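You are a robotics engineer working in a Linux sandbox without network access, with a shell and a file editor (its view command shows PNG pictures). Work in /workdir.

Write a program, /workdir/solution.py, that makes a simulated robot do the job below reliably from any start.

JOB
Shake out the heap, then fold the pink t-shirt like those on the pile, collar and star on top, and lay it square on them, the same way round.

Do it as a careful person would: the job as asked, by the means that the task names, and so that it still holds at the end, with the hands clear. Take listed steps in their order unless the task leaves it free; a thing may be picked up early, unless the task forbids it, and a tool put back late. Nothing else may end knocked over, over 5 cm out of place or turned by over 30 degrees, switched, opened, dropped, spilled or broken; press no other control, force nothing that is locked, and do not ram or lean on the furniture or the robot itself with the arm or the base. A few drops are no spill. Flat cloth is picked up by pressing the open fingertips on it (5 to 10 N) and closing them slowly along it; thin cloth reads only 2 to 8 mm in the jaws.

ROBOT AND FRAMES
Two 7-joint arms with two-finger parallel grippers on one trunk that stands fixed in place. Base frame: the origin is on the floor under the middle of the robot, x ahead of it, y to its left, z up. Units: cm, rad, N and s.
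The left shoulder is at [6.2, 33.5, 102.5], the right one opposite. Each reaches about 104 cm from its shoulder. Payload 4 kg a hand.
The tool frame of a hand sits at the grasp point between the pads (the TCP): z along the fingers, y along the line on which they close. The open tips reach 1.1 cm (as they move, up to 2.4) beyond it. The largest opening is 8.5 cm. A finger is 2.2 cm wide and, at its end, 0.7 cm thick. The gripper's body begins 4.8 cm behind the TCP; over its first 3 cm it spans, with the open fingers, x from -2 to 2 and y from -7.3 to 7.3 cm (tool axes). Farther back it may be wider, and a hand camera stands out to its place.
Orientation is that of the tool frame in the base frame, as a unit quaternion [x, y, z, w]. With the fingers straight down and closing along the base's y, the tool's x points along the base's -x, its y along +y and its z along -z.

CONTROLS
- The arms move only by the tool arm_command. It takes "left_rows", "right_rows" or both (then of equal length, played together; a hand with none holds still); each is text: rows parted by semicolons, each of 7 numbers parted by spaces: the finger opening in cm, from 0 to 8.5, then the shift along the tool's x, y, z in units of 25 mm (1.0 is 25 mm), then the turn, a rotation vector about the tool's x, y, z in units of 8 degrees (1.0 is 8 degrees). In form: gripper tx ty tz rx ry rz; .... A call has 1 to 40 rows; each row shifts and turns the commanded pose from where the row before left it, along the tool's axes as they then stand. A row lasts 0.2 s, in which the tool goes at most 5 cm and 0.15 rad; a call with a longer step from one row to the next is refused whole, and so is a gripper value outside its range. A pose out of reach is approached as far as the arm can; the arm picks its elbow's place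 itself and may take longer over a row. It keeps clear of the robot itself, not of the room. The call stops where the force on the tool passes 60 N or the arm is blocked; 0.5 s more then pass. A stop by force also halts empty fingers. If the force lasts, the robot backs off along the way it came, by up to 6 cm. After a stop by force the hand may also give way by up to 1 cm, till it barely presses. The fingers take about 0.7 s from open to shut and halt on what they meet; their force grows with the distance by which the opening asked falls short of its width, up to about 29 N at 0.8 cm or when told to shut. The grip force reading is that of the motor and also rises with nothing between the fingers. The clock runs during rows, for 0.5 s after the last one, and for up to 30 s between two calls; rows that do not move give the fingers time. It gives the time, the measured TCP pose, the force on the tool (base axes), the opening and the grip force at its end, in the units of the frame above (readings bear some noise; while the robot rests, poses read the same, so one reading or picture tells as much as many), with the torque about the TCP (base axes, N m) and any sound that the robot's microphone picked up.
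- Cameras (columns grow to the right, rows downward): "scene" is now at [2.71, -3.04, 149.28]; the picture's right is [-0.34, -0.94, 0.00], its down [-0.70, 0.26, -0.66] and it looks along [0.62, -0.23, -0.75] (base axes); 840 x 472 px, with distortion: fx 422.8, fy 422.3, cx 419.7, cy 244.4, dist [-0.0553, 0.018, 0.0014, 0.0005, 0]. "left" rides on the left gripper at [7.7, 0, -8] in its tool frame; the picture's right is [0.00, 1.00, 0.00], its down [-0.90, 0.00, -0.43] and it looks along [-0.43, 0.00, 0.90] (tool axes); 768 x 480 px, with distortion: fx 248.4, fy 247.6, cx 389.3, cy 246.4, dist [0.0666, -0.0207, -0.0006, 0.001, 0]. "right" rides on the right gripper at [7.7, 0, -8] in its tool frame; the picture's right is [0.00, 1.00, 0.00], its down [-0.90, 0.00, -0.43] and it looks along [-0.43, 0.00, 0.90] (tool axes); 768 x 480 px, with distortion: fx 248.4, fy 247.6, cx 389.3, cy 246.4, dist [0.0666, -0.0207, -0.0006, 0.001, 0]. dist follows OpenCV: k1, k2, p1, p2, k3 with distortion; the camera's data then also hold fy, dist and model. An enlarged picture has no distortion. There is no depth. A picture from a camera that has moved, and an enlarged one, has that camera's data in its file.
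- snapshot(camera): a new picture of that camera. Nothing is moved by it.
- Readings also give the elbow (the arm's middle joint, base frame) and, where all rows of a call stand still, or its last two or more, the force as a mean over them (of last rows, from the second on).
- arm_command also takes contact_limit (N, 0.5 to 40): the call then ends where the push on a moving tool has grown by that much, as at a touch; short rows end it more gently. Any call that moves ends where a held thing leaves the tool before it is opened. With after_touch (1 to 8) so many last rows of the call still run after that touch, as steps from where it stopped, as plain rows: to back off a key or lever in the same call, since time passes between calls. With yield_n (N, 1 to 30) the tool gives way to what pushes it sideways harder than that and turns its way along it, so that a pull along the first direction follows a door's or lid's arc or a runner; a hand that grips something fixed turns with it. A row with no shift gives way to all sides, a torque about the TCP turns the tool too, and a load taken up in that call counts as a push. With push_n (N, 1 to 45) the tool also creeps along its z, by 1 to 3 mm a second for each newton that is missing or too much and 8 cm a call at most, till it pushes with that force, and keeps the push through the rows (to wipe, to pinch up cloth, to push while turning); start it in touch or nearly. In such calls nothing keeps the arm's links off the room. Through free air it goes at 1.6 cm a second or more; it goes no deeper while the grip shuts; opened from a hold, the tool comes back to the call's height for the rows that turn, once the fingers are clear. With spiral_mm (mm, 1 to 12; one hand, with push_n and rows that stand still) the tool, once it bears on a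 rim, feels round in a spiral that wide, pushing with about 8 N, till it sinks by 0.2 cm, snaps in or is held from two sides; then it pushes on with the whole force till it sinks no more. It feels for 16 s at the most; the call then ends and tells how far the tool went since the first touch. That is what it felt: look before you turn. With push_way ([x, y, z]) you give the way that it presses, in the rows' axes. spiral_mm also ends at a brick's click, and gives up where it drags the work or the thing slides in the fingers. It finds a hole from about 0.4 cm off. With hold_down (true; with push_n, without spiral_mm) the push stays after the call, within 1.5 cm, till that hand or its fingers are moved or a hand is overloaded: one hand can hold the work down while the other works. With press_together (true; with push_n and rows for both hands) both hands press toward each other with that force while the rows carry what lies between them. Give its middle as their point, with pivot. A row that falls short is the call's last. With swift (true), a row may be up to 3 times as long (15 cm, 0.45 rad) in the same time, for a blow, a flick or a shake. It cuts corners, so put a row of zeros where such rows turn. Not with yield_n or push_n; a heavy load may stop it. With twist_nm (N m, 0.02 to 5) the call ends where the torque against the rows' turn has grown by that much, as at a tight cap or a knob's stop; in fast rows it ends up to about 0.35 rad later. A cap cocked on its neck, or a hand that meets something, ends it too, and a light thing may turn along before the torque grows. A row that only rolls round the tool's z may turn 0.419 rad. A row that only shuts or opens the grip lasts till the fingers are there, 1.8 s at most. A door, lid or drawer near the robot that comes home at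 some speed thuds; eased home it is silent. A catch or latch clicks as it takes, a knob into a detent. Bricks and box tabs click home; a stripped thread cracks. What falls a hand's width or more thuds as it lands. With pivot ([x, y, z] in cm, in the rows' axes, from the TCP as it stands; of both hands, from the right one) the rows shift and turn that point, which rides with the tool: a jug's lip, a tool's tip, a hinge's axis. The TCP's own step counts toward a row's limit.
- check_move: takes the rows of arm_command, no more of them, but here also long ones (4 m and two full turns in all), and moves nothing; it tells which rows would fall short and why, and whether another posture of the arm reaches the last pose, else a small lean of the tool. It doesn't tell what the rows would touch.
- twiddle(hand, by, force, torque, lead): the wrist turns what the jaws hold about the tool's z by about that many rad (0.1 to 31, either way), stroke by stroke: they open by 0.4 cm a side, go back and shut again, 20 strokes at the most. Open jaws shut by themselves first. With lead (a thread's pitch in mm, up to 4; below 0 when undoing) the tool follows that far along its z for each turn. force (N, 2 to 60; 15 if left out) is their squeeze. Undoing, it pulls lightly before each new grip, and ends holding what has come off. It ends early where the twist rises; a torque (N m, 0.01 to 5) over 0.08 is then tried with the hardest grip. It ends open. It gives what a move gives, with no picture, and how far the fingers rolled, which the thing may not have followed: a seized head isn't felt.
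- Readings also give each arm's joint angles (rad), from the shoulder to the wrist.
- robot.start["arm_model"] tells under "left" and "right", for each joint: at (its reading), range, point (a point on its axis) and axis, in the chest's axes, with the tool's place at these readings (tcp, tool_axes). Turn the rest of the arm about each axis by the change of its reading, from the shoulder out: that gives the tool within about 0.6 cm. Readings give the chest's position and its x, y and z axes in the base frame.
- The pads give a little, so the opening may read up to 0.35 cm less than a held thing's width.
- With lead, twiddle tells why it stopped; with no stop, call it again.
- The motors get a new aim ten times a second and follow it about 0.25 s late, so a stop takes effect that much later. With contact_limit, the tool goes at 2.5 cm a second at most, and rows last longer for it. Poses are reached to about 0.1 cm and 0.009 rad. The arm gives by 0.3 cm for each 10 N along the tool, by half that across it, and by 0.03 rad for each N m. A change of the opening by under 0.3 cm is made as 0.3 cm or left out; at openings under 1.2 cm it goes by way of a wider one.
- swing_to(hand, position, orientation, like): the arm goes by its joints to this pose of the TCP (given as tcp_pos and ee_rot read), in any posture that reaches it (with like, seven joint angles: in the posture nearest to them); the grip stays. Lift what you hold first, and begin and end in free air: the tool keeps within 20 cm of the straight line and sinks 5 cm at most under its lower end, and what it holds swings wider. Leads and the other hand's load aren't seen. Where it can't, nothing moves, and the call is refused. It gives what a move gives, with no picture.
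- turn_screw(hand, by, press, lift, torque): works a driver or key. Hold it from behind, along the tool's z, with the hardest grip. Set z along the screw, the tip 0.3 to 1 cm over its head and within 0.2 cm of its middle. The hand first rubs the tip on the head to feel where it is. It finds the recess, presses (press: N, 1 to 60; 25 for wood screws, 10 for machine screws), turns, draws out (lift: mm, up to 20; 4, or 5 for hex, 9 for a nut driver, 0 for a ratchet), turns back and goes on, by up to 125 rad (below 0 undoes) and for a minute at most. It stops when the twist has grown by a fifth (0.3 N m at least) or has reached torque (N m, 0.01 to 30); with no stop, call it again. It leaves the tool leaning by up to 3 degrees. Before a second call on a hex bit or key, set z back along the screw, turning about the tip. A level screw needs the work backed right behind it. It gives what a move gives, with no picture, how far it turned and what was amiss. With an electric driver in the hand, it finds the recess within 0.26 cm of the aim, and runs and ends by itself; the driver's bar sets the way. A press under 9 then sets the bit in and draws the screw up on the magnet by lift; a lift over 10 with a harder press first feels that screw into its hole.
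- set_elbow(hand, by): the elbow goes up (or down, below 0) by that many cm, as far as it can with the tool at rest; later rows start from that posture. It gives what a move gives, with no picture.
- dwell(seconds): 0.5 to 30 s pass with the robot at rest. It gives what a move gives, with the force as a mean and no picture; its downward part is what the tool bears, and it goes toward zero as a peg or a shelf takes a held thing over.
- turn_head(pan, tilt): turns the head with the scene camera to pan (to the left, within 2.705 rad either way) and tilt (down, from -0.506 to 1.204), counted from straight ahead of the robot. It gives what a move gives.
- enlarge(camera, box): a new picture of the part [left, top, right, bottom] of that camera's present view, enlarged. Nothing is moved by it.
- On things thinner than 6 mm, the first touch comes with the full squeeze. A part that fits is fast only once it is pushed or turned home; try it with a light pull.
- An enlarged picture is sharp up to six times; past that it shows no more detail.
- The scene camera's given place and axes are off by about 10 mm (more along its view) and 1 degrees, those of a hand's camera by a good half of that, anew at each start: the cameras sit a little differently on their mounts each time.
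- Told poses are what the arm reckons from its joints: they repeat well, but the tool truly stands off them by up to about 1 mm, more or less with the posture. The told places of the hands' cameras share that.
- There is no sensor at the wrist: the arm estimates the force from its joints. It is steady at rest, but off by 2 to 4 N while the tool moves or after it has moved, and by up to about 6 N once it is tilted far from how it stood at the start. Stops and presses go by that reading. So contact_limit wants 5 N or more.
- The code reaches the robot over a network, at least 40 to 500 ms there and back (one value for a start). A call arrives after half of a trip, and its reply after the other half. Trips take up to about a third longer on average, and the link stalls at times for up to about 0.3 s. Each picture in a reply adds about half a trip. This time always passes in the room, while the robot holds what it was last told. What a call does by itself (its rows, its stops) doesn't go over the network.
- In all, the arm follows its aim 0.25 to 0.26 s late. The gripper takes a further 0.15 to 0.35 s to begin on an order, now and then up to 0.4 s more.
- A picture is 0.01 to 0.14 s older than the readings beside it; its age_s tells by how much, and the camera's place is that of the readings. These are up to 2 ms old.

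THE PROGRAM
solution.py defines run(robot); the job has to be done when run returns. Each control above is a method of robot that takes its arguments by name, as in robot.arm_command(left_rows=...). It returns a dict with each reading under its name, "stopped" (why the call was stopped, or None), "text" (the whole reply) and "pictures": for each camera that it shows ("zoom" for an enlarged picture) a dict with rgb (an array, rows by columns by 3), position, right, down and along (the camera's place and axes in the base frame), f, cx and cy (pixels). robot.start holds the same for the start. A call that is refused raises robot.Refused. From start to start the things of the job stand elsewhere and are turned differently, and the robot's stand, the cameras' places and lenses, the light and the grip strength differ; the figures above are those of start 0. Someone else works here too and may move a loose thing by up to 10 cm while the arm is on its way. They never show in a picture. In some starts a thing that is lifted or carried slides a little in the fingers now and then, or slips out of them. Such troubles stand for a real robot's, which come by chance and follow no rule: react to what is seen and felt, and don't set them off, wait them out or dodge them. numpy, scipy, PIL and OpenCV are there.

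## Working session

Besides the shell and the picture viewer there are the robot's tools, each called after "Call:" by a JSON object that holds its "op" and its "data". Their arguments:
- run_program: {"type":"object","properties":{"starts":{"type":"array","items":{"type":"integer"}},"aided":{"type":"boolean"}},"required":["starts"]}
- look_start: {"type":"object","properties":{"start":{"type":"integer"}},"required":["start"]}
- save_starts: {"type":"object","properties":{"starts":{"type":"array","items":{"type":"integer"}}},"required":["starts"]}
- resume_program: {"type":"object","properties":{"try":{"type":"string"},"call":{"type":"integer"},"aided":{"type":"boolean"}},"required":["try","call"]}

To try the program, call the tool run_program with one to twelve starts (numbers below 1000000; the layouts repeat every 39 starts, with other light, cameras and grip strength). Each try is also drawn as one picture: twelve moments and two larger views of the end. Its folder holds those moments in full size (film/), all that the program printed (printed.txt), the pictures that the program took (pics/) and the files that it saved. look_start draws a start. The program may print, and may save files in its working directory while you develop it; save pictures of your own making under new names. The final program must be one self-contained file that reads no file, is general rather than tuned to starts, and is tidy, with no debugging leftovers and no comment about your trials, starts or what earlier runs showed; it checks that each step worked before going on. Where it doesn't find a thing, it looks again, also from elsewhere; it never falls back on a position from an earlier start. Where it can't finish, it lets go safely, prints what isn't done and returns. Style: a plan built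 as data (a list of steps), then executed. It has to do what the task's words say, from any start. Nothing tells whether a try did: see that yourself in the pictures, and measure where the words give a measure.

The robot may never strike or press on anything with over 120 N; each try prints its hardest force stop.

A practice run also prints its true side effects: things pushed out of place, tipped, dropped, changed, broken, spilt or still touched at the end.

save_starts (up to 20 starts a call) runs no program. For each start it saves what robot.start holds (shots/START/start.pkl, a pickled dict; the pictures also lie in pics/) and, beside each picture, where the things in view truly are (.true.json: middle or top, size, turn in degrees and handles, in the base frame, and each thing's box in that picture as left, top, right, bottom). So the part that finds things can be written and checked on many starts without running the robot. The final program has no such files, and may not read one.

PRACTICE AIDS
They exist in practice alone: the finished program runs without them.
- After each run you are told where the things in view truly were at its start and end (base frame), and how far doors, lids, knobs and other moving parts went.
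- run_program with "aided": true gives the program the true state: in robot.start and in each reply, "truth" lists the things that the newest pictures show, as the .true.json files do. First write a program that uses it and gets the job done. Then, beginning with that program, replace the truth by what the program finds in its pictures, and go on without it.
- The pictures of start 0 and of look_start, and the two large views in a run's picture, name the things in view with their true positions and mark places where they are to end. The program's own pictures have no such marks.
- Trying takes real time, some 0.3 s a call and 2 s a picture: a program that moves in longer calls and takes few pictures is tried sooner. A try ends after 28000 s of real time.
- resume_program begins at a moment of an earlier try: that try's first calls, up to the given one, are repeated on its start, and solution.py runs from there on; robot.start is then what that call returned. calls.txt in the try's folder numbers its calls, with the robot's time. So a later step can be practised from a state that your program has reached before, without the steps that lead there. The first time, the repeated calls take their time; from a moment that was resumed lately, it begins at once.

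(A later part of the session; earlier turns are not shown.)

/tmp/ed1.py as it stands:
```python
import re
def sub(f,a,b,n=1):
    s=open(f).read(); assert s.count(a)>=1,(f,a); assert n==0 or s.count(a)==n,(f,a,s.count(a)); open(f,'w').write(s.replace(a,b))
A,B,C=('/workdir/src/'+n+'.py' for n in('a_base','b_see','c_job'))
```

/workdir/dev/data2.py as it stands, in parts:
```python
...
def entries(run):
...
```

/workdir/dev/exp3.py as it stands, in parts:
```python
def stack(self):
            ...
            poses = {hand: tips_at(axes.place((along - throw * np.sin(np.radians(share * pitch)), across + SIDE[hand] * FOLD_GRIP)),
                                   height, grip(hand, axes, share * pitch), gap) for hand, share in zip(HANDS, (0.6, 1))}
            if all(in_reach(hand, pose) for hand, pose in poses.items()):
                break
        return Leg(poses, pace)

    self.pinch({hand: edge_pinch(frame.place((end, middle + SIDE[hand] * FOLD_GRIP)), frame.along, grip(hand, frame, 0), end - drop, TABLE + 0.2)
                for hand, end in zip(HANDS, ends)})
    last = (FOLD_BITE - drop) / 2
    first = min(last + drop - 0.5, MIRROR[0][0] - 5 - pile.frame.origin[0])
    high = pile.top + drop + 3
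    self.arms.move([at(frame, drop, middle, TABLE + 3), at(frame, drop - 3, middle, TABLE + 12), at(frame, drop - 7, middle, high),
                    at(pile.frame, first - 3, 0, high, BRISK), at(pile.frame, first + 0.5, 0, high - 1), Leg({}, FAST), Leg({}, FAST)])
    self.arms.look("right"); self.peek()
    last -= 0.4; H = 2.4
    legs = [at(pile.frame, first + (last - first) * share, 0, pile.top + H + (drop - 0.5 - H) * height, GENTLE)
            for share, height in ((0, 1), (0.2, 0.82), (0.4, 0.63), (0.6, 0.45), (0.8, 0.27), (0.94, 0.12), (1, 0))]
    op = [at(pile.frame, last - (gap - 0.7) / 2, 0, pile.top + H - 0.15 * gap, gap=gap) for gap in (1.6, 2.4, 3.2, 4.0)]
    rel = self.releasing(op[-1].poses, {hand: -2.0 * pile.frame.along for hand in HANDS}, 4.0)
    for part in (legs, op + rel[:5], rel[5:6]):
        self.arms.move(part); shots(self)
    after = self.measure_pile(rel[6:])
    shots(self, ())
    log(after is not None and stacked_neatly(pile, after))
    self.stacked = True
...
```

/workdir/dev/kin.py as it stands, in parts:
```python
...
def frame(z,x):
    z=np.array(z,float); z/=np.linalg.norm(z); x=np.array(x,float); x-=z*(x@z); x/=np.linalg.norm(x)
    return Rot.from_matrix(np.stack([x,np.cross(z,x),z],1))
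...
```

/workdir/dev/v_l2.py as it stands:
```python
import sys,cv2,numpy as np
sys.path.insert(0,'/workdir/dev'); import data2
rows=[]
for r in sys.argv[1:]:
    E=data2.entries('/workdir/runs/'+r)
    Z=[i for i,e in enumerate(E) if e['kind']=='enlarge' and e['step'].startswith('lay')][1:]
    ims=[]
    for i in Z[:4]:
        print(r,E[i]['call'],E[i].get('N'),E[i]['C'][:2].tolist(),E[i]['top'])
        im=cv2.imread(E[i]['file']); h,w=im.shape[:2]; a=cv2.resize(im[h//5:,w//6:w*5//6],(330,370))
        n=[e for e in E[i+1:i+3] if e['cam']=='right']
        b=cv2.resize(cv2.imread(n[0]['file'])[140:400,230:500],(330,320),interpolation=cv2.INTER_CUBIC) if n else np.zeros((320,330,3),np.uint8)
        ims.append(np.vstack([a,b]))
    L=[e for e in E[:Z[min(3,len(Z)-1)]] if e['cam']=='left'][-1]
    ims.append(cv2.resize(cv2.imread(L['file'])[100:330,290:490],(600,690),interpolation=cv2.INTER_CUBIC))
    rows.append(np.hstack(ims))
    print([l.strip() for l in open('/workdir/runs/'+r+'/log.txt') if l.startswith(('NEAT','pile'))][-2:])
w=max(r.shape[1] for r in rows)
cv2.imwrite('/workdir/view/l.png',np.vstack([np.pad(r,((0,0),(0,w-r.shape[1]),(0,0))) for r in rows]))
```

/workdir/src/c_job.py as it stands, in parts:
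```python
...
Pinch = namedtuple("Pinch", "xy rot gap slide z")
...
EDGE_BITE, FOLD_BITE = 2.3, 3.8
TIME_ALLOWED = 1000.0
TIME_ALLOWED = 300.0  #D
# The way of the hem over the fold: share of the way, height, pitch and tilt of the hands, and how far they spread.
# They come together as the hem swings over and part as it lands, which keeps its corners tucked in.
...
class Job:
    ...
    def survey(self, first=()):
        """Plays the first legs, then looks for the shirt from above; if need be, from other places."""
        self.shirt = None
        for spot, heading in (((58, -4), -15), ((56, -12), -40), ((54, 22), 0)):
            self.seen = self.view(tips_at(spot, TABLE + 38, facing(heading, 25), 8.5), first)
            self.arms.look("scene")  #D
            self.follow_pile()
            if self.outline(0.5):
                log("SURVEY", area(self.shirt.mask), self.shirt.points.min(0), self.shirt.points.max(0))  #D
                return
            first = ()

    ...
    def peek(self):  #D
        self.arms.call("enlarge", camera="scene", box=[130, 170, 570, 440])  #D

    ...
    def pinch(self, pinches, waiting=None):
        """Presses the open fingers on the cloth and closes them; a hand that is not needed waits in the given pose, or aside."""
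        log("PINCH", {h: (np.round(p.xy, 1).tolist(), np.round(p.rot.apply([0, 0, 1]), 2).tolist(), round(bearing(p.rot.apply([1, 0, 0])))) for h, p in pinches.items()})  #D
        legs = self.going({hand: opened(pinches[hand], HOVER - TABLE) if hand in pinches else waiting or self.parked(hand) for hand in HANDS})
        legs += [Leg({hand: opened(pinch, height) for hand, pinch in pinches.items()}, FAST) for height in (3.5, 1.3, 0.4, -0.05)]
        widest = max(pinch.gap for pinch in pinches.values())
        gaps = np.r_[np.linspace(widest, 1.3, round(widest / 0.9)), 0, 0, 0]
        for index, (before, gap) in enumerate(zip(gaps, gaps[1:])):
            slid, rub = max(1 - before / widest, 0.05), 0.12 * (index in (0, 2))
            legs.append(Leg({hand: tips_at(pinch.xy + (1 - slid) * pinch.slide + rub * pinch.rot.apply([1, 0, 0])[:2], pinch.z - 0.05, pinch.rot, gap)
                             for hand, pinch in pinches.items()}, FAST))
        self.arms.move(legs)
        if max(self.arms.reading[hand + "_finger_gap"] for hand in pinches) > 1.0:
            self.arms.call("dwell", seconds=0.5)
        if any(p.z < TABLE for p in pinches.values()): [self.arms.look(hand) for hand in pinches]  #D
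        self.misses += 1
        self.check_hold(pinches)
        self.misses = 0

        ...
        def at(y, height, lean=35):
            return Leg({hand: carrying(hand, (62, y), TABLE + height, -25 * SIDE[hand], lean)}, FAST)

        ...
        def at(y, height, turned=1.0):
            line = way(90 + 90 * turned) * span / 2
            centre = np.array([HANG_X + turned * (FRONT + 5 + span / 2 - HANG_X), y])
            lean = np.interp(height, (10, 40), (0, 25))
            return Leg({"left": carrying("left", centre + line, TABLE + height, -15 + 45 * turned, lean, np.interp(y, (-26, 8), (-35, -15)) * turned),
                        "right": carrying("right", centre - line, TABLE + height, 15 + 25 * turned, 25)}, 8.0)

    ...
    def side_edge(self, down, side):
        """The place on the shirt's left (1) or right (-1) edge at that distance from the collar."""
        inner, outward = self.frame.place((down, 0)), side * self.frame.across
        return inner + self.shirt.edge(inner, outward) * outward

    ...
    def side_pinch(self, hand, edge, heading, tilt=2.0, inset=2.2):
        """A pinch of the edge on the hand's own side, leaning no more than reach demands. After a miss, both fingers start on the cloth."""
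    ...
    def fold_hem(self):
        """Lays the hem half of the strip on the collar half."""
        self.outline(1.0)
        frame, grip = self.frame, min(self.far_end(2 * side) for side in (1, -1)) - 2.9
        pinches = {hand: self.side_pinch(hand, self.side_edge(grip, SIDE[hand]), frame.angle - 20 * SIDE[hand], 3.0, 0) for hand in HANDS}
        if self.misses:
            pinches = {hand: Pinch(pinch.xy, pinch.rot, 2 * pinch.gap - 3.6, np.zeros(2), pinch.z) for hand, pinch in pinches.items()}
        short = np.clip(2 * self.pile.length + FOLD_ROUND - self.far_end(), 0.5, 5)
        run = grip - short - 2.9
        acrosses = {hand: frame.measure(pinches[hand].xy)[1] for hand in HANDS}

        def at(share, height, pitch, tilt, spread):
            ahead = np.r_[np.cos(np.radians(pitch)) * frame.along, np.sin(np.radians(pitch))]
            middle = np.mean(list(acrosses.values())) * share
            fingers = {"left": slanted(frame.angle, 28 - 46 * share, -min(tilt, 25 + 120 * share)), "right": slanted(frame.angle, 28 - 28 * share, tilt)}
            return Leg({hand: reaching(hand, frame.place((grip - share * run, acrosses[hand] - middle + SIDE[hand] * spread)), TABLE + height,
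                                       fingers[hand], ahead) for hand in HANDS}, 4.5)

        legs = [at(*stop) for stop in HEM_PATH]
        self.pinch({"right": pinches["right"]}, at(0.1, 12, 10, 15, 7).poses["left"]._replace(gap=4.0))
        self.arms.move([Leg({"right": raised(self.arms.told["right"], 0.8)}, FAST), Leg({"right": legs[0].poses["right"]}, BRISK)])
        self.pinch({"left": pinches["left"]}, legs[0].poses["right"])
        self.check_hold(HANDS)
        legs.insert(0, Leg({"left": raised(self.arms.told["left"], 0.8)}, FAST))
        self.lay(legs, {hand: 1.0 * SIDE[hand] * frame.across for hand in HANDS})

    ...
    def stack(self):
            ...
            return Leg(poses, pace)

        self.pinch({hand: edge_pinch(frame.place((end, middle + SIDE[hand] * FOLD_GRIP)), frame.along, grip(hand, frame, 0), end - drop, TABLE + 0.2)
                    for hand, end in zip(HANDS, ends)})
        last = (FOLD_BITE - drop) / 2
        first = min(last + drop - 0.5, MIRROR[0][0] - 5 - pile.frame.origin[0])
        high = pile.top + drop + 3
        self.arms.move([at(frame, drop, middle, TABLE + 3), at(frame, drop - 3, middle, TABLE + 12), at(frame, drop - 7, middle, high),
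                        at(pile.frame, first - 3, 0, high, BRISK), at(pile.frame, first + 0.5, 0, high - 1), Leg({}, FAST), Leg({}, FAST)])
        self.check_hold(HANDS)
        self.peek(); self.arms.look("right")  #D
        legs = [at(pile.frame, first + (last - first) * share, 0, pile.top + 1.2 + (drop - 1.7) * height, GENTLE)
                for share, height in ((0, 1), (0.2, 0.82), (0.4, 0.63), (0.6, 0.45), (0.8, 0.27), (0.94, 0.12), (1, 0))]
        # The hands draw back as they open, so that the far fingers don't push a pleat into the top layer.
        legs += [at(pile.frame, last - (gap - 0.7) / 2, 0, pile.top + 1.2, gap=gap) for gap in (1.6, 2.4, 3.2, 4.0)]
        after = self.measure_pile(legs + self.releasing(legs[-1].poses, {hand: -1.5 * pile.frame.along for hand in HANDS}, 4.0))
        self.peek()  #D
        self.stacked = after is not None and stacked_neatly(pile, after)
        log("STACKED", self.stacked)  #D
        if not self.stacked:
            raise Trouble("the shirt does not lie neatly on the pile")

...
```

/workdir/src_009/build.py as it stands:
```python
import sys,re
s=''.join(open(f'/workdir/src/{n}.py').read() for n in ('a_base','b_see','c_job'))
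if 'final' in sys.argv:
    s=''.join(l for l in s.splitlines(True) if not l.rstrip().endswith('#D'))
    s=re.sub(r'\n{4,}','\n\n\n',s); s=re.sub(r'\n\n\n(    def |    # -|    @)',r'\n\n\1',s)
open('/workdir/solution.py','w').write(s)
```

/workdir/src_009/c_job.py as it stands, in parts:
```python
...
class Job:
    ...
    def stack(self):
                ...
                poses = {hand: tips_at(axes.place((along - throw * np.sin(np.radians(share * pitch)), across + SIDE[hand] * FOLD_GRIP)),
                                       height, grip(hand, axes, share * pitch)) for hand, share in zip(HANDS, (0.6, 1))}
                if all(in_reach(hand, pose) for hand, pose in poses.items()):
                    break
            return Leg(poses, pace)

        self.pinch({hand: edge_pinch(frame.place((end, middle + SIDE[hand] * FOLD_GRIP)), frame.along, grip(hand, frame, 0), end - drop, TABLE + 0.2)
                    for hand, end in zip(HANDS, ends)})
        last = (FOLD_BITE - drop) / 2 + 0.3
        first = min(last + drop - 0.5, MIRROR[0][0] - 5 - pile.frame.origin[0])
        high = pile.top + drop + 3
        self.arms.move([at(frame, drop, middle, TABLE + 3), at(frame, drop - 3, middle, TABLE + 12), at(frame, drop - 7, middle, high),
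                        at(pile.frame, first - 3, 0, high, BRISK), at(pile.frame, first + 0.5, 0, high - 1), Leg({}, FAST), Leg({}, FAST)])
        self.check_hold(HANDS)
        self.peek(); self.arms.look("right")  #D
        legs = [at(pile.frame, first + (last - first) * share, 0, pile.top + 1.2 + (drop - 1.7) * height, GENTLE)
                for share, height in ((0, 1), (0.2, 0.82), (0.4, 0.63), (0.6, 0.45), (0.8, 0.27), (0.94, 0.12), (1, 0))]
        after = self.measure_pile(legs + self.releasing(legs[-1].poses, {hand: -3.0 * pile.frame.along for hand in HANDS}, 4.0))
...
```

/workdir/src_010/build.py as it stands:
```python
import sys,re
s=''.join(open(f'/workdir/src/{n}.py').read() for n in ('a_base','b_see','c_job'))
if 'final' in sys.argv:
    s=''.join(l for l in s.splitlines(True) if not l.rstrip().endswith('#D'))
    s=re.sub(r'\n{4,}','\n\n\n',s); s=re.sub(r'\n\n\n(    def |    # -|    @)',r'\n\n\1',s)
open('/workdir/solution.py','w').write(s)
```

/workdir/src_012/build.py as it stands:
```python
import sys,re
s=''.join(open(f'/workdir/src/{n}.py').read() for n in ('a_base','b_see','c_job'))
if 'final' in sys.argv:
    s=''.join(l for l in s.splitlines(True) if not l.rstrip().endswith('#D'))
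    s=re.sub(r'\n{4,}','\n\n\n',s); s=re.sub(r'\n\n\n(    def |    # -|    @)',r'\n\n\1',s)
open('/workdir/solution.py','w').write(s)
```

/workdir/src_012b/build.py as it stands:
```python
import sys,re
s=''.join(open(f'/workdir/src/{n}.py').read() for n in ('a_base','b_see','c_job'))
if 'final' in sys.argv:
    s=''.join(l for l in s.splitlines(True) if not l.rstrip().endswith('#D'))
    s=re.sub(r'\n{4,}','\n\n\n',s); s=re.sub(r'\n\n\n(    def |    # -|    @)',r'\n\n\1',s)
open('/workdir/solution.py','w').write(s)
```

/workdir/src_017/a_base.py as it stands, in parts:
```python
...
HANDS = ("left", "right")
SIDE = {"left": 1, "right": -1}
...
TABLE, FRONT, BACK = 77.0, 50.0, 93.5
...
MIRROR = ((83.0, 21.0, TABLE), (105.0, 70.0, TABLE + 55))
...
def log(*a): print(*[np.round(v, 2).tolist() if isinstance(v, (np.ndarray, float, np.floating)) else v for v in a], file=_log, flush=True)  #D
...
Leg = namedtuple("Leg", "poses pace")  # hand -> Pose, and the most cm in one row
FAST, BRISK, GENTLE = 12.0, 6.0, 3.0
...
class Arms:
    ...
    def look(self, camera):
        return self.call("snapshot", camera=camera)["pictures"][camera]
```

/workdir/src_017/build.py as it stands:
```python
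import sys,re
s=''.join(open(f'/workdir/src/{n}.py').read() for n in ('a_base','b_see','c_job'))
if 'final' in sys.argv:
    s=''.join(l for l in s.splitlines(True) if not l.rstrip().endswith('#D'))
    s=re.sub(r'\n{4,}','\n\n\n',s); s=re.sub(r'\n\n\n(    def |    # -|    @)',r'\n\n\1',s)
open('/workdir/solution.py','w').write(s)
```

View /workdir/view/l.png

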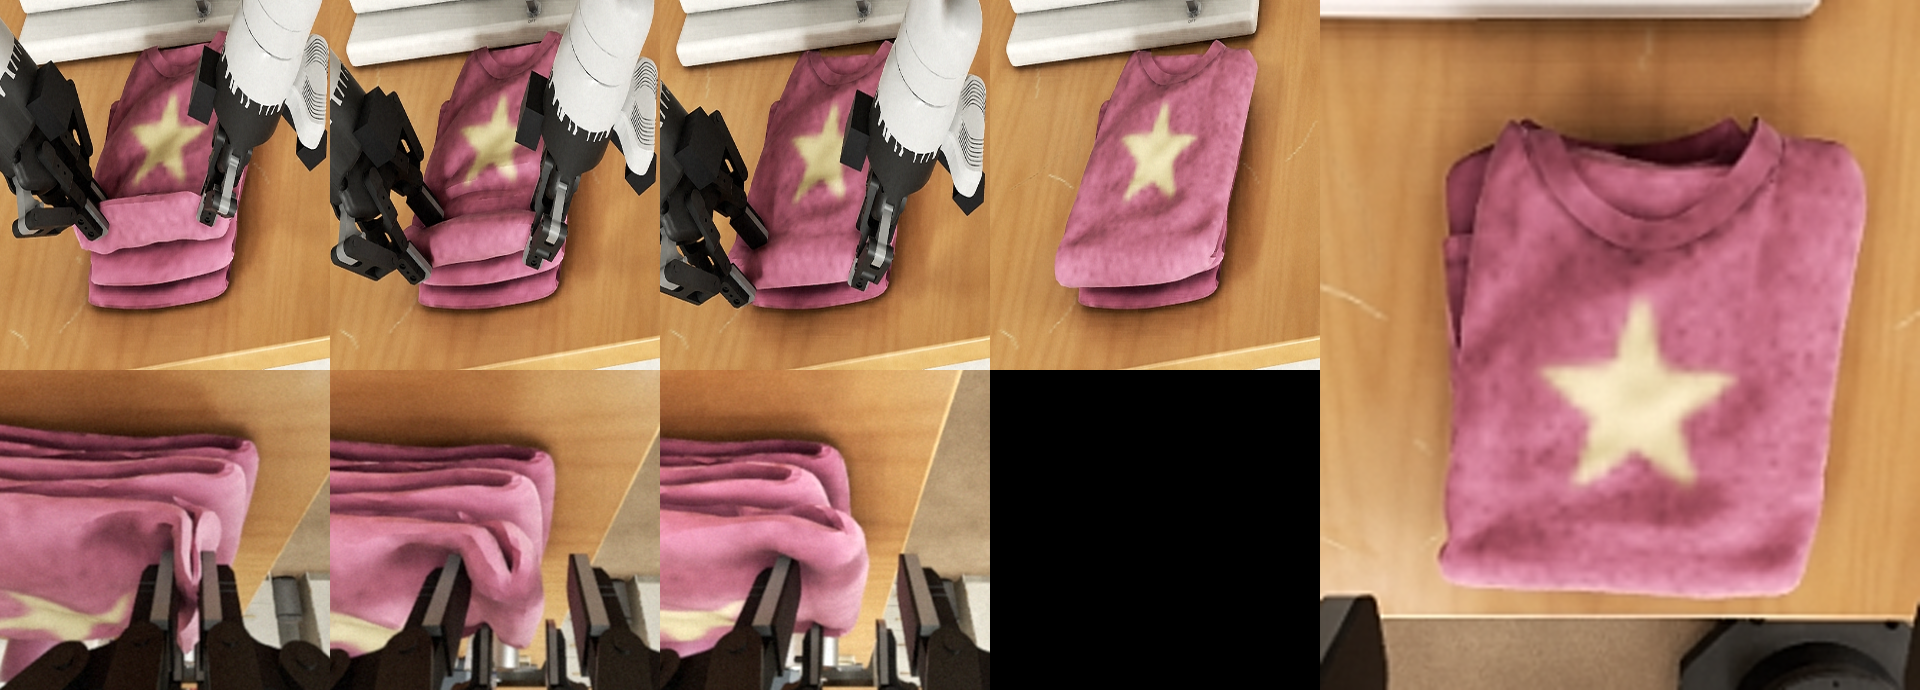

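```bash
cd /workdir; for r in runs/017_start*; do echo -n "${r: -2} "; grep "^pile" $r/log.txt | tail -2 | head -1 | cut -d' ' -f2-4 | tr '\n' ' '; grep NEAT $r/log.txt | tail -1 | cut -c6-; done; echo; python - <<'E'
exec(open('/tmp/ed1.py').read())
sub(C,'''        last = (FOLD_BITE - drop) / 2
        first = min(last + drop - 0.5, MIRROR''','''        last = (FOLD_BITE - drop) / 2 + 0.3
        first = min(last + drop - 0.1, MIRROR''')
sub(C,'''pile.top + 1.2 + (drop - 1.7) * height, GENTLE)''','''pile.top + 2.4 + (drop - 2.9) * height, GENTLE)''')
sub(C,'''0, pile.top + 1.2, gap=gap) for gap''','''0, pile.top + 2.4 - 0.15 * gap, gap=gap) for gap''')
sub(C,'''{hand: -1.5 * pile.frame.along for hand in HANDS}''','''{hand: -2.0 * pile.frame.along for hand in HANDS}''')
E
echo '{"68":{"run":"017_start68","index":8,"stop":9}}' > dev/resume.json; python src/build.py; grep -v "^  T\|^  P" runs/017_start65/log.txt | grep "STEP\|TROUBLE\|MISSED\|^HEM\|^TOP\|^PAIR\|^SINGLE\|FLAT\|BUNDLE" | cut -c1-200
```

```text
59 [66.05, 30.7] 5.96  rise 3.89 edges 0.77 size 0.7 -1.0 sticks 0.24 star [1.42, -0.61] centre [-0.06, -0.04] turn -1.16
60 [66.61, 31.81] -5.59  rise 3.08 edges 2.11 size 1.7 1.4 sticks 0.27 star [0.84, -0.31] centre [-0.78, -0.01] turn 2.86
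61 [67.02, 29.33] 8.66  rise 4.37 edges 1.32 size 0.1 -0.2 sticks 0.23 star [1.45, -0.71] centre [-0.8, -0.48] turn -3.08
62 [66.61, 36.1] -7.73  rise 2.98 edges 0.74 size -0.3 0.2 sticks 0.65 star [0.63, -0.59] centre [-0.31, 0.05] turn 1.7
63 [65.88, 26.08] -1.94  rise 3.37 edges 0.74 size 1.1 0.9 sticks 0.59 star [2.64, -0.19] centre [0.15, -0.01] turn -0.24
64 [64.59, 28.77] 0.77  rise 3.5 edges 0.94 size 0.4 -0.6 sticks 0.4 star [1.79, -0.38] centre [0.01, -0.36] turn -1.43
65 [66.94, 27.21] -0.85 66 [66.34, 36.0] -1.64  rise 3.5 edges 1.27 size 0.6 -0.6 sticks 0.67 star [2.33, 0.73] centre [0.67, 0.26] turn 1.98
67 [66.7, 31.89] 10.9  rise 3.2 edges 1.32 size 1.5 0.5 sticks 0.37 star [1.35, 1.19] centre [0.26, 0.52] turn 1.93
68 [66.12, 31.79] -0.45  rise 3.57 edges 0.91 size 0.3 0.5 sticks 0.35 star [0.83, -0.15] centre [0.1, -0.36] turn -1.61
69 [64.48, 32.5] 0.29  rise 4.03 edges 1.32 size -0.7 -0.3 sticks 1.17 star [1.79, 0.71] centre [-0.83, 0.88] turn -0.88
70 [66.51, 34.59] -2.15  rise 3.85 edges 0.51 size 0.0 0.2 sticks 0.22 star [1.03, -0.78] centre [-0.43, -0.18] turn -0.52

STEP find the pile and the heap 0.0
STEP shake out the heap 27.4
STEP shake out the heap 43.6
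STEP spread it face down 60.3
SINGLE False []
STEP spread it face down 77.2
SINGLE False []
STEP spread it face down 94.8
PAIR False [(-1.2, 'corners')]
STEP spread it face down 116.9
PAIR False [(-1.2, 'corners')]
STEP spread it face down 137.9
TOP False [(np.float64(-0.1), 'shoulders')]
STEP spread it face down 158.6
HEM False [(2.0, 'hem'), (np.float64(-1.6), 'shoulders')]
FLAT? 0.27 neck 0.72 off [-0.14, -0.02] 6.86 long 40.28 top -0.29 sleeves -21.72 17.94 narrowest 0.0
STEP spread it face down 180.8
TOP True [(np.float64(1.9), 'shoulders')]
FLAT? 0.34 neck 1.46 off [-3.05, -0.63] 4.01 long 41.64 top 0.68 sleeves -19.42 22.27 narrowest 22.7
STEP spread it face down 200.4
HEM True [(2.0, 'hem'), (np.float64(0.4), 'shoulders')]
FLAT? 0.34 neck 0.23 off [-1.39, 0.12] 0.76 long 42.77 top 0.13 sleeves -19.72 19.58 narrowest 31.2
STEP turn the right corner in 225.3
STEP turn the left corner in 236.4
STEP fold the right side in 245.5
STEP fold the left side in 257.4
BUNDLE [22.06, 0.44] 0.24 18.7 -1.1 0.94 42.3
STEP fold the hem to the collar 267.6
   MISSED 45.97 {'left': [57.6, -3.9, 116.4], 'right': [49.7, -45.1, 111.3]} []
TROUBLE an arm stopped on its way, or the cloth slipped
BUNDLE [11.28, -10.43] 2.74 -8.8 18.6 0.92 15.4
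TROUBLE back to spreading from fold the hem to the collar
STEP spread it face down 295.4
PAIR False [(-1.2, 'corners')]
```

Call:
{"op": "resume_program", "data": {"try": "017_start68", "call": 102, "aided": true}}

```text
start 68: the program ran to its end; ended at 279 s after 16 calls; force stops 0; side effects: none; picture: runs/022_start68/film.png
truly, at the start (base frame, cm): pink t-shirt middle [62.9, -27.6, 79.8], its own corners (two of the hem, then the upper outer ends) [[65.1, -33.7, 77.2], [70.5, -26.3, 77.2], [71.0, -22.3, 77.1], [58.8, -35.9, 77.1]], the middle of its top edge [58.9, -18.2, 77.2], 20% lying open; green towel middle [66.1, -65.9, 79.7], its own corners [[68.4, -59.2, 77.3], [55.0, -66.3, 77.3], [56.1, -64.7, 81.3], [81.4, -66.7, 80.4]], 23% lying open; dust extractor switch middle [73.1, -54.0, 79.9], turned to -18.0 degrees (shut -18.0, open 18.0)
truly, at the end (base frame, cm): pink t-shirt middle [64.8, 31.3, 82.5], its own corners (two of the hem, then the upper outer ends) [[72.7, 35.2, 82.2], [73.4, 28.6, 82.4], [71.3, 31.0, 83.7], [65.1, 32.0, 81.6]], the middle of its top edge [77.1, 29.7, 81.3], 29% lying open; folded pink t-shirt middle [66.6, 31.7, 80.1], turned -90.0 degrees; make-up mirror middle [88.2, 40.5, 99.5], turned -90.0 degrees; folded pink t-shirt middle [66.5, 31.9, 78.0], turned -93.0 degrees; make-up mirror switch middle [84.2, 31.5, 81.1], turned to -18.0 degrees (shut -18.0, open 18.0); dust extractor switch middle [73.1, -54.0, 79.9], turned to -18.0 degrees (shut -18.0, open 18.0); green towel middle [66.1, -65.9, 79.7], its own corners [[68.4, -59.2, 77.3], [55.0, -66.3, 77.3], [56.1, -64.7, 81.3], [81.4, -66.7, 80.4]], 23% lying open; worn gel swatch middle [84.2, -40.5, 84.7], turned -90.0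 degrees
truly, parts that move: dust extractor switch turns from -18 (shut) to 18 (open) degrees: -18 at the start, -18 to -18 on the way, -18 at the end; make-up mirror switch turns from -18 (shut) to 18 (open) degrees: -18 at the start, -18 to -18 on the way, -18 at the end; dust extractor drawer slides from 0 (shut) to 160 (open) mm: -0 at the start, -0 to -0 on the way, -0 at the end; nail cupboard right door turns from 0 (shut) to 100 (open) degrees: 0 at the start, 0 to 0 on the way, 0 at the end
```

```bash
cd /workdir; python dev/v_l2.py 022_start68
```

```text
022_start68 16 [77.1 29.7 81.3] [[72.7, 35.2, 82.2], [73.4, 28.6, 82.4]] 84.7
['pile [65.96, 31.46] -3.49 21.9 18.4 84.02 star [-1.41, -0.33] 36.62', 'NEAT? rise 3.58 edges 0.93 size 0.3 0.1 sticks 0.45 star [1.1, -0.68] centre [-0.16, -0.33] turn -2.98']
```

View /workdir/view/l.png

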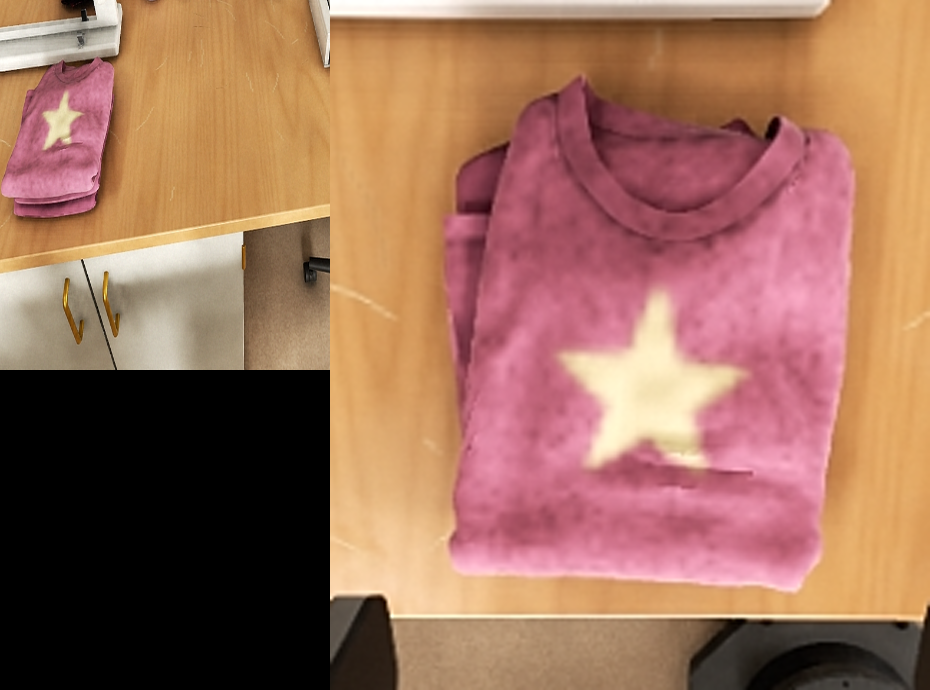

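```bash
cd /workdir; grep -A28 "STEP fold the hem" runs/017_start65/log.txt | cut -c1-330 | head -32; cat > dev/skew.py <<'E'
import sys,re,glob,json,numpy as np
sys.path.insert(0,'/workdir/dev'); import data2
for run in sorted(sum((glob.glob('/workdir/runs/'+a+'*') for a in sys.argv[1:]),[])):
    L=open(run+'/log.txt').read().splitlines()
    idx=[i for i,l in enumerate(L) if l.startswith('STEP lay it')]
    if not idx: continue
    S=L[idx[0]:]
    p=[[float(x) for x in re.findall(r'-?[\d.]+',l)] for l in S if l.startswith('pile')][0]
    a=np.radians(p[2]); M=np.array([[np.cos(a),np.sin(a)],[-np.sin(a),np.cos(a)]]); o=np.array(p[:2])
    E=[e for e in data2.entries(run) if e['step'].startswith('lay it') and 'C' in e]
    hang=[e for e in E if e['top']>95]
    if not hang: continue
    P=[l for l in S if l.startswith('PINCH')][0]; g=np.mean([v[0] for v in eval(P[6:]).values()],0)
    T=[l for l in S if l.startswith('  T')][-1]; C=np.array(eval(T[T.index('{'):])['corners'])
    c=(C[:,:2]-o)@M.T; c=c[np.lexsort((c[:,1],c[:,0]>0))]
    print(run[-11:],f"pile y {p[1]:.0f} yaw {p[2]:5.1f} | bundle neck-grip y {E[0]['N'][1]-g[1]:5.1f} hang {(M@(hang[-1]['N'][:2]-o)).round(1)} final {(M@(E[-1]['N'][:2]-o)).round(1)} corners {c.round(1).tolist()}")
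E
python dev/skew.py 012 017 018 019 020 021 022
```

```text
STEP fold the hem to the collar 267.6
PINCH {'right': ([87.4, -9.8], [0.42, 0.22, -0.88], 20)}
#120 t=272.9 n=15 real=25  l:[83.42, 7.69, 91.66] g3.96 F[-0.1, 1.3, -0.7] q[1.016, -0.476] r:[86.88, -11.05, 79.95] g0.23 F[3.6, -2.0, 5.6] q[0.766, 0.129]
  T 121 right [[89.5, -7.0, 79.3], [88.6, -4.3, 78.2], [56.8, -7.9, 79.0], [55.9, -5.7, 78.8]] [49.3, -6.4, 77.0] 0.49 80.9 {'corners': [[49.7, -14.0, 78.1], [91.0, -10.6, 78.0], [91.4, 1.3, 77.7], [49.6, 1.4, 77.9]]}
  P 121 snapshot right
#122 t=274.8 n=6 real=15  r:[87.63, -12.59, 81.06] g0.21 F[1.0, 0.9, 0.8] q[0.873, 0.251]
PINCH {'left': ([87.1, -0.3], [0.49, -0.21, -0.85], -16)}
#123 t=277.7 n=11 real=20  l:[86.28, 1.04, 79.94] g0.12 F[1.2, 2.3, 3.4] q[0.738, -0.302] r:[87.58, -12.52, 81.05] g0.21 F[1.8, 2.4, 1.6] q[0.869, 0.251]
  T 124 left [[90.2, -6.0, 79.0], [88.9, -4.1, 77.9], [57.2, -8.0, 79.0], [56.1, -5.8, 78.8]] [49.5, -6.6, 77.1] 0.49 80.9 {'corners': [[50.2, -14.3, 78.1], [91.0, -11.3, 80.4], [91.0, 1.3, 78.4], [49.7, 1.2, 78.0]]}
  P 124 snapshot left
#125 t=281.6 n=40 real=26 stopped in row 16 (left hand): the held thing left the tool; the comma l:[76.21, 1.77, 92.48] g0.0 F[1.5, 1.6, -0.9] q[0.874, 0.951] r:[76.48, -12.92, 92.45] g0.21 F[2.5, 1.4, 2.8] q[0.977, 1.306]
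   MISSED 45.97 {'left': [57.6, -3.9, 116.4], 'right': [49.7, -45.1, 111.3]} []
   TWIST 1.1
TROUBLE an arm stopped on its way, or the cloth slipped
  T 126 scene [[84.9, -9.4, 83.0], [79.7, -7.5, 86.3], [57.1, -7.9, 79.0], [56.2, -5.7, 78.8]] [49.6, -6.5, 77.1] 0.39 93.1 {'corners': [[50.0, -14.1, 78.0], [85.4, -10.4, 78.3], [76.9, 0.8, 78.0], [49.8, 1.3, 78.0]]}
  P 126 enlarge scene
#127 t=287.6 n=13 real=45  l:[45.66, 41.12, 111.28] g8.51 F[0.5, 1.4, -3.2] q[1.157, 0.621] r:[60.69, -8.56, 129.64] g0.21 F[1.7, -0.6, 0.9] q[1.374, -0.063]
  T 128 scene [[62.8, -4.8, 104.3], [64.7, -6.0, 120.8], [53.8, -13.2, 93.9], [60.8, -11.5, 83.6]] [58.4, -11.6, 86.2] 0.12 128.8 {'corners': [[61.9, -17.1, 90.1], [69.3, -8.2, 104.0], [58.7, -1.5, 86.3], [52.2, -11.9, 96.2]]}
  P 128 snapshot scene
HANG 45.0 False
#129 t=295.4 n=25 real=33  l:[57.55, -3.8, 116.37] g8.51 F[-0.9, 0.0, -1.0] q[1.47, -0.721] r:[49.65, -45.03, 111.37] g8.49 F[1.5, 0.4, 0.0] q[1.196, 0.777]
  T 130 left [[66.1, -16.2, 79.2], [63.6, -30.1, 77.5], [55.4, -10.8, 77.1], [60.3, -2.1, 77.1]] [57.3, -3.2, 77.1] 0.34 83.0 {'corners': [[59.3, -37.2, 78.0], [64.4, -36.3, 77.2], [61.9, 2.6, 79.3], [52.4, 0.4, 78.9]]}
  P 130 snapshot left
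  T 131 scene [[66.1, -16.2, 79.2], [63.6, -30.1, 77.5], [55.4, -10.8, 77.1], [60.3, -2.1, 77.1]] [57.3, -3.2, 77.1] 0.34 83.0 {'corners': [[59.3, -37.2, 78.0], [64.4, -36.3, 77.2], [61.9, 2.6, 79.3], [52.4, 0.4, 78.9]]}
  P 131 snapshot scene
SURVEY 492.06 [51.25, -37.5] [69.75, 2.75]
BUNDLE [11.28, -10.43] 2.74 -8.8 18.6 0.92 15.4
EDGES left [-0.8, -0.6, -0.6, -0.6, -0.5, -0.4, -0.4, -0.2, -0.2, -0.0, 0.3, 0.4] 15.4 [3.4, 5.0]
EDGES right [11.7, 13.3, 15.2, 17.1, 19.3, 21.0, 21.6, 21.9, 21.9, 22.1, 22.2, 22.2] 15.4 [3.4, 5.0]
012_start49 pile y 38 yaw   2.9 | bundle neck-grip y   0.2 hang [14.2 -0. ] final [11.7 -0.6] corners [[-9.3, -9.3], [-9.4, 9.9], [11.6, -7.9], [12.0, 9.3]]
012_start51 pile y 29 yaw   8.0 | bundle neck-grip y  -0.5 hang [12.1 -1.2] final [10.1 -2.3] corners [[-10.7, -8.9], [-9.6, 9.0], [9.0, -9.4], [11.1, 6.7]]
012_start52 pile y 25 yaw -10.8 | bundle neck-grip y  -2.8 hang [13.2  0.8] final [11.5  0.7] corners [[-9.9, -8.5], [-10.3, 6.5], [11.9, -8.0], [9.4, 8.5]]
012_start53 pile y 32 yaw   3.7 | bundle neck-grip y  -0.5 hang [13.5  0.4] final [11.9 -0.6] corners [[-9.1, -9.9], [-10.0, 9.7], [11.6, -7.9], [11.0, 9.3]]
012_start54 pile y 24 yaw   6.4 | bundle neck-grip y  -0.8 hang [11.   1.5] final [5.9 2.8] corners [[-10.7, -10.7], [-13.9, 6.0], [7.8, -8.0], [5.5, 8.0]]
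012_start55 pile y 25 yaw -17.8 | bundle neck-grip y  -2.6 hang [12.7  0. ] final [11.5 -0.2] corners [[-9.8, -9.7], [-9.4, 9.5], [10.9, -10.9], [10.9, 8.1]]
012_start56 pile y 28 yaw   1.1 | bundle neck-grip y  -0.1 hang [11.6  0.5] final [7.7 0.2] corners [[-11.1, -7.0], [-10.2, 6.7], [11.1, -8.1], [6.9, 10.1]]
017_start59 pile y 31 yaw   6.0 | bundle neck-grip y  -0.5 hang [11.9 -1. ] final [11.1 -0.9] corners [[-10.8, -8.2], [-10.6, 8.7], [11.0, -7.9], [10.5, 7.7]]
017_start60 pile y 32 yaw  -5.6 | bundle neck-grip y  -0.7 hang [12.4 -0.1] final [10.6  0.1] corners [[-10.6, -9.2], [-11.6, 8.6], [10.7, -7.9], [9.0, 10.1]]
017_start61 pile y 29 yaw   8.7 | bundle neck-grip y   0.8 hang [13.   0.9] final [10.  -0.7] corners [[-11.3, -8.0], [-11.0, 8.7], [9.7, -9.4], [10.9, 6.0]]
017_start62 pile y 36 yaw  -7.7 | bundle neck-grip y   0.2 hang [13.4  0.2] final [10.1  0.1] corners [[-9.8, -9.0], [-10.4, 8.8], [10.1, -7.7], [10.0, 8.1]]
017_start63 pile y 26 yaw  -1.9 | bundle neck-grip y  -1.6 hang [12.6  0.7] final [11.7  0.2] corners [[-9.8, -8.2], [-10.8, 8.5], [11.2, -9.6], [11.2, 9.0]]
017_start64 pile y 29 yaw   0.8 | bundle neck-grip y   0.2 hang [12.3 -1.1] final [10.9 -1.3] corners [[-10.1, -8.9], [-9.8, 9.3], [10.3, -9.1], [11.1, 6.4]]
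017_start66 pile y 36 yaw  -1.6 | bundle neck-grip y   0.3 hang [12.5  1.7] final [12.2  1.2] corners [[-9.3, -9.4], [-10.2, 9.0], [12.5, -5.8], [11.5, 8.1]]
017_start67 pile y 32 yaw  10.9 | bundle neck-grip y   0.3 hang [12.6  0.3] final [12.1  0.7] corners [[-9.7, -8.5], [-10.2, 9.8], [9.9, -7.5], [10.5, 9.8]]
017_start68 pile y 32 yaw  -0.5 | bundle neck-grip y  -0.3 hang [11.6 -0.4] final [11.4 -0.3] corners [[-10.6, -8.4], [-10.6, 8.8], [9.7, -10.1], [10.7, 7.9]]
017_start69 pile y 32 yaw   0.3 | bundle neck-grip y  -0.3 hang [11.5  0.6] final [9.1 0.6] corners [[-11.3, -8.7], [-10.7, 9.7], [8.8, -6.3], [9.7, 9.3]]
017_start70 pile y 35 yaw  -2.1 | bundle neck-grip y  -0.4 hang [12.6  0.6] final [10.4 -0.9] corners [[-11.2, -9.5], [-10.6, 8.6], [10.2, -8.7], [9.2, 8.8]]
018_start68 pile y 32 yaw  -0.6 | bundle neck-grip y  -0.3 hang [12.6 -0.7] final [10.2 -1. ] corners [[-10.5, -8.5], [-10.6, 9.3], [10.0, -10.8], [11.2, 6.4]]
019_start68 pile y 32 yaw  -0.5 | bundle neck-grip y  -0.3 hang [12.4 -1.2] final [11.1 -1.4] corners [[-10.5, -8.8], [-10.8, 8.9], [9.8, -9.3], [10.9, 6.1]]
020_start68 pile y 32 yaw  -0.5 | bundle neck-grip y  -0.3 hang [11.5 -0.8] final [10.4 -1.7] corners [[-1.5, -55.7], [-15.8, -29.1], [-4.9, -27.1], [9.2, -48.5]]
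021_start68 pile y 32 yaw  -0.5 | bundle neck-grip y  -0.3 hang [11.6 -0.6] final [ 9.2 -1.1] corners [[-11.2, -8.4], [-11.3, 9.3], [9.3, -10.4], [10.8, 5.5]]
022_start68 pile y 32 yaw  -0.5 | bundle neck-grip y  -0.3 hang [11.8 -1.1] final [11. -2.] corners [[-11.8, -7.9], [-10.7, 9.1], [10.2, -9.1], [11.3, 5.6]]
```

```bash
cd /workdir; python - <<'E'
import glob,re
for run in sorted(glob.glob('runs/01[0127]_*')):
    L=open(run+'/log.txt').read().splitlines(); step='';out=[];pin=None
    for l in L:
        if l.startswith('STEP'): step=l[5:].rsplit(' ',1)[0]
        if step.startswith(('fold','turn')):
            if l.startswith('PINCH'): pin=list(eval(l[6:]))
            elif l.startswith('#') and pin and 'n=0' not in l:
                g={h[0]:re.search(h[0]+r':\[.*?\] g([\d.]+)',l) for h in pin}
                out.append(step.split()[2][0]+step.split()[3][0]+':'+'/'.join(k+v[1] for k,v in g.items() if v)); pin=None
            elif 'held thing' in l: out.append('SLIP')
            elif l.startswith('TROUBLE back'): out.append('BACK')
    print(run[5:],*out)
E
```

```text
010_start35 hc:l0.36/r0.28 rs:r0.24 ls:l0.56 ht:l0.6/r0.48
010_start36 hc:l0.2/r0.24 rs:r0.36 ls:l0.16 ht:l0.2/r0.2
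010_start37 hc:l0.2/r0.35 rs:r0.2 ls:l0.2 ht:l0.4/r0.47
010_start38 hc:l0.19/r0.19 rs:r0.19 ls:l0.4 ht:l0.4/r0.19
010_start39 hc:l0.21/r0.21 rs:r0.0 rs:r0.35 ls:l0.17 ht:l0.35/r0.53
010_start40 hc:l0.21/r0.38 rs:r0.28 ls:l0.35 ht:l0.0/r0.24 ht:l0.24/r0.53
010_start41 hc:l0.2/r0.28 rs:r0.24 ls:l0.4 ht:l0.44/r0.44
010_start42 hc:l0.19/r0.25 rs:r0.37 ls:l0.31 ht:l0.25/r0.4
010_start43 hc:l0.09/r0.2 hc:l0.43/r0.41 rs:r0.2 ls:l0.2 ht:l0.35/r0.64
010_start44 hc:l0.2/r0.24 rs:r0.24 ls:l0.4 ht:l0.2/r0.16
010_start45 hc:l0.0/r0.19 hc:l0.4/r0.48 rs:r0.32 ls:l0.45 ht:l0.48/r0.32
010_start46 hc:l0.21/r0.23 rs:r0.23 ls:l0.21 ht:l0.21/r0.21
011_start22 ht:l0.32/r0.43
012_start47 rc:r0.33 lc:l0.23 rs:r0.29 BACK
012_start48
012_start49 rc:r0.28 lc:l0.2 rs:r0.2 ls:l0.32 ht:r0.2 ht:l0.2
012_start50
012_start51 rc:r0.25 lc:l0.2 rs:r0.2 ls:l0.15 ht:r0.45 ht:l0.25
012_start52 rc:r0.2 lc:l0.2 rs:r0.0 rs:r0.56 ls:l0.44 ht:r0.36 ht:l0.48
012_start53 rc:r0.25 lc:l0.21 rs:r0.21 ls:l0.29 ht:r0.21 ht:l0.44
012_start54 rc:r0.17 lc:l0.17 rs:r0.0 rs:r0.24 ls:l0.0 ls:l0.45 ht:r0.59 ht:l0.32
012_start55 rc:r0.19 lc:l0.0 lc:l0.27 rs:r0.15 ls:l0.11 ht:r0.19 ht:l0.19
012_start56 rc:r0.3 lc:l0.18 rs:r0.18 ls:l0.22 ht:r0.55 ht:l0.18
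012_start57
012_start58 rc:r0.2 lc:l0.2 rs:r0.2 ls:l0.2 ht:r0.65 ht:l0.43 SLIP BACK
017_start59 rc:r0.23 lc:l0.21 rs:r0.48 ls:l0.23 ht:r0.39 ht:l0.39
017_start60 rc:r0.23 lc:l0.2 rs:r0.2 ls:l0.2 ht:r0.27 ht:l0.31
017_start61 rc:r0.24 lc:l0.21 rs:r0.21 ls:l0.0 ls:l0.57 ht:r0.12 ht:l0.15 ht:r0.21 ht:l0.45
017_start62 rc:r0.41 lc:l0.2 rs:r0.27 ls:l0.48 ht:r0.44 ht:l0.0 ht:r0.44 ht:l0.41
017_start63 rc:r0.2 lc:l0.04 lc:l0.35 rs:r0.23 ls:l0.23 ht:r0.0 ht:r0.39 ht:l0.47
017_start64 rc:r0.22 lc:l0.29 rs:r0.22 ls:l0.29 ht:r0.32 ht:l0.43
017_start65 rc:r0.23 lc:l0.21 rs:r0.21 ls:l0.39 ht:r0.23 ht:l0.12 SLIP BACK
017_start66 rc:r0.21 lc:l0.21 rs:r0.32 ls:l0.21 ht:r0.21 ht:l0.0 ht:r0.6 ht:l0.44
017_start67 rc:r0.24 lc:l0.2 rs:r0.24 ls:l0.24 ht:r0.48 ht:l0.36
017_start68 rc:r0.21 lc:l0.15 rs:r0.36 ls:l0.36 ht:r0.24 ht:l0.24
017_start69 rc:r0.31 lc:l0.2 rs:r0.25 ls:l0.2 ht:r0.39 ht:l0.36
017_start70 rc:r0.22 lc:l0.14 rs:r0.0 rs:r0.58 ls:l0.22 ht:r0.32 ht:l0.22
```

```bash
cd /workdir; python - <<'E'
exec(open('/tmp/ed1.py').read())
sub(C,'''        pinches = {hand: self.side_pinch(hand, self.side_edge(grip, SIDE[hand]), frame.angle - 20 * SIDE[hand], 3.0, 0) for hand in HANDS}
        if self.misses:
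            pinches = {hand: Pinch(pinch.xy, pinch.rot, 2 * pinch.gap - 3.6, np.zeros(2), pinch.z) for hand, pinch in pinches.items()}
''','''        pinches = {hand: self.side_pinch(hand, self.side_edge(grip, SIDE[hand]), frame.angle - 20 * SIDE[hand], 0, 0.7) for hand in HANDS}
        pinches = {hand: pinch._replace(gap=3.8, slide=np.zeros(2)) for hand, pinch in pinches.items()}
''')
sub(C,'''            self.arms.look("scene")  #D\n''','')
sub(C,'''        if any(p.z < TABLE for p in pinches.values()): [self.arms.look(hand) for hand in pinches]  #D\n''','')
sub(C,'''        self.peek(); self.arms.look("right")  #D\n''','')
sub(C,'''at(pile.frame, first - 3, 0, high, BRISK), at(pile.frame, first + 0.5, 0, high - 1), Leg({}, FAST), Leg({}, FAST)])''',
      '''at(pile.frame, first - 3, 0.4, high, BRISK), at(pile.frame, first + 0.5, 0.4, high - 1)] + [Leg({}, FAST)] * 7)''')
sub(C,'''first + (last - first) * share, 0, pile.top''','''first + (last - first) * share, 0.4 * height, pile.top''')
sub(C,'TIME_ALLOWED = 300.0  #D\n','')
E
python src/build.py; grep -n "#D" src/*.py | grep "look\|peek\|call(" | cut -c1-150; sed -n '/def stack/,/def clear_hands/p' src/c_job.py | tail -24; (timeout 500 python dev/t7.py 0 3 2>&1 | tail -8)
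```

```text
src/c_job.py:62:                log("TROUBLE", trouble); self.peek()  #D
src/c_job.py:161:    def peek(self):  #D
src/c_job.py:162:        self.arms.call("enlarge", camera="scene", box=[130, 170, 570, 440])  #D
src/c_job.py:668:        self.peek()  #D
src/c_job.py:710:            log("TROUBLE back to spreading from", step.name); job.peek()  #D
                if all(in_reach(hand, pose) for hand, pose in poses.items()):
                    break
            return Leg(poses, pace)

        self.pinch({hand: edge_pinch(frame.place((end, middle + SIDE[hand] * FOLD_GRIP)), frame.along, grip(hand, frame, 0), end - drop, TABLE + 0.2)
                    for hand, end in zip(HANDS, ends)})
        last = (FOLD_BITE - drop) / 2 + 0.3
        first = min(last + drop - 0.1, MIRROR[0][0] - 5 - pile.frame.origin[0])
        high = pile.top + drop + 3
        self.arms.move([at(frame, drop, middle, TABLE + 3), at(frame, drop - 3, middle, TABLE + 12), at(frame, drop - 7, middle, high),
                        at(pile.frame, first - 3, 0.4, high, BRISK), at(pile.frame, first + 0.5, 0.4, high - 1)] + [Leg({}, FAST)] * 7)
        self.check_hold(HANDS)
        legs = [at(pile.frame, first + (last - first) * share, 0.4 * height, pile.top + 2.4 + (drop - 2.9) * height, GENTLE)
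                for share, height in ((0, 1), (0.2, 0.82), (0.4, 0.63), (0.6, 0.45), (0.8, 0.27), (0.94, 0.12), (1, 0))]
        # The hands draw back as they open, so that the far fingers don't push a pleat into the top layer.
        legs += [at(pile.frame, last - (gap - 0.7) / 2, 0, pile.top + 2.4 - 0.15 * gap, gap=gap) for gap in (1.6, 2.4, 3.2, 4.0)]
        after = self.measure_pile(legs + self.releasing(legs[-1].poses, {hand: -2.0 * pile.frame.along for hand in HANDS}, 4.0))
        self.peek()  #D
        self.stacked = after is not None and stacked_neatly(pile, after)
        log("STACKED", self.stacked)  #D
        if not self.stacked:
            raise Trouble("the shirt does not lie neatly on the pile")

    def clear_hands(self):
Setback: an arm stopped on its way, or the cloth slipped
TROUBLE an arm stopped on its way, or the cloth slipped
STEP spread it face down 470.5
STEP turn the right corner in 486.8
TROUBLE back to spreading from turn the right corner in
STEP spread it face down 495.4
Not done: spread it face down; turn the right corner in; turn the left corner in; fold the right side in; fold the left side in; fold the hem to the collar; lay it on the pile; take the hands away
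end 509.3999999999998
```

```bash
cd /workdir; cp -r src src_023
```

```text
(no output)
```

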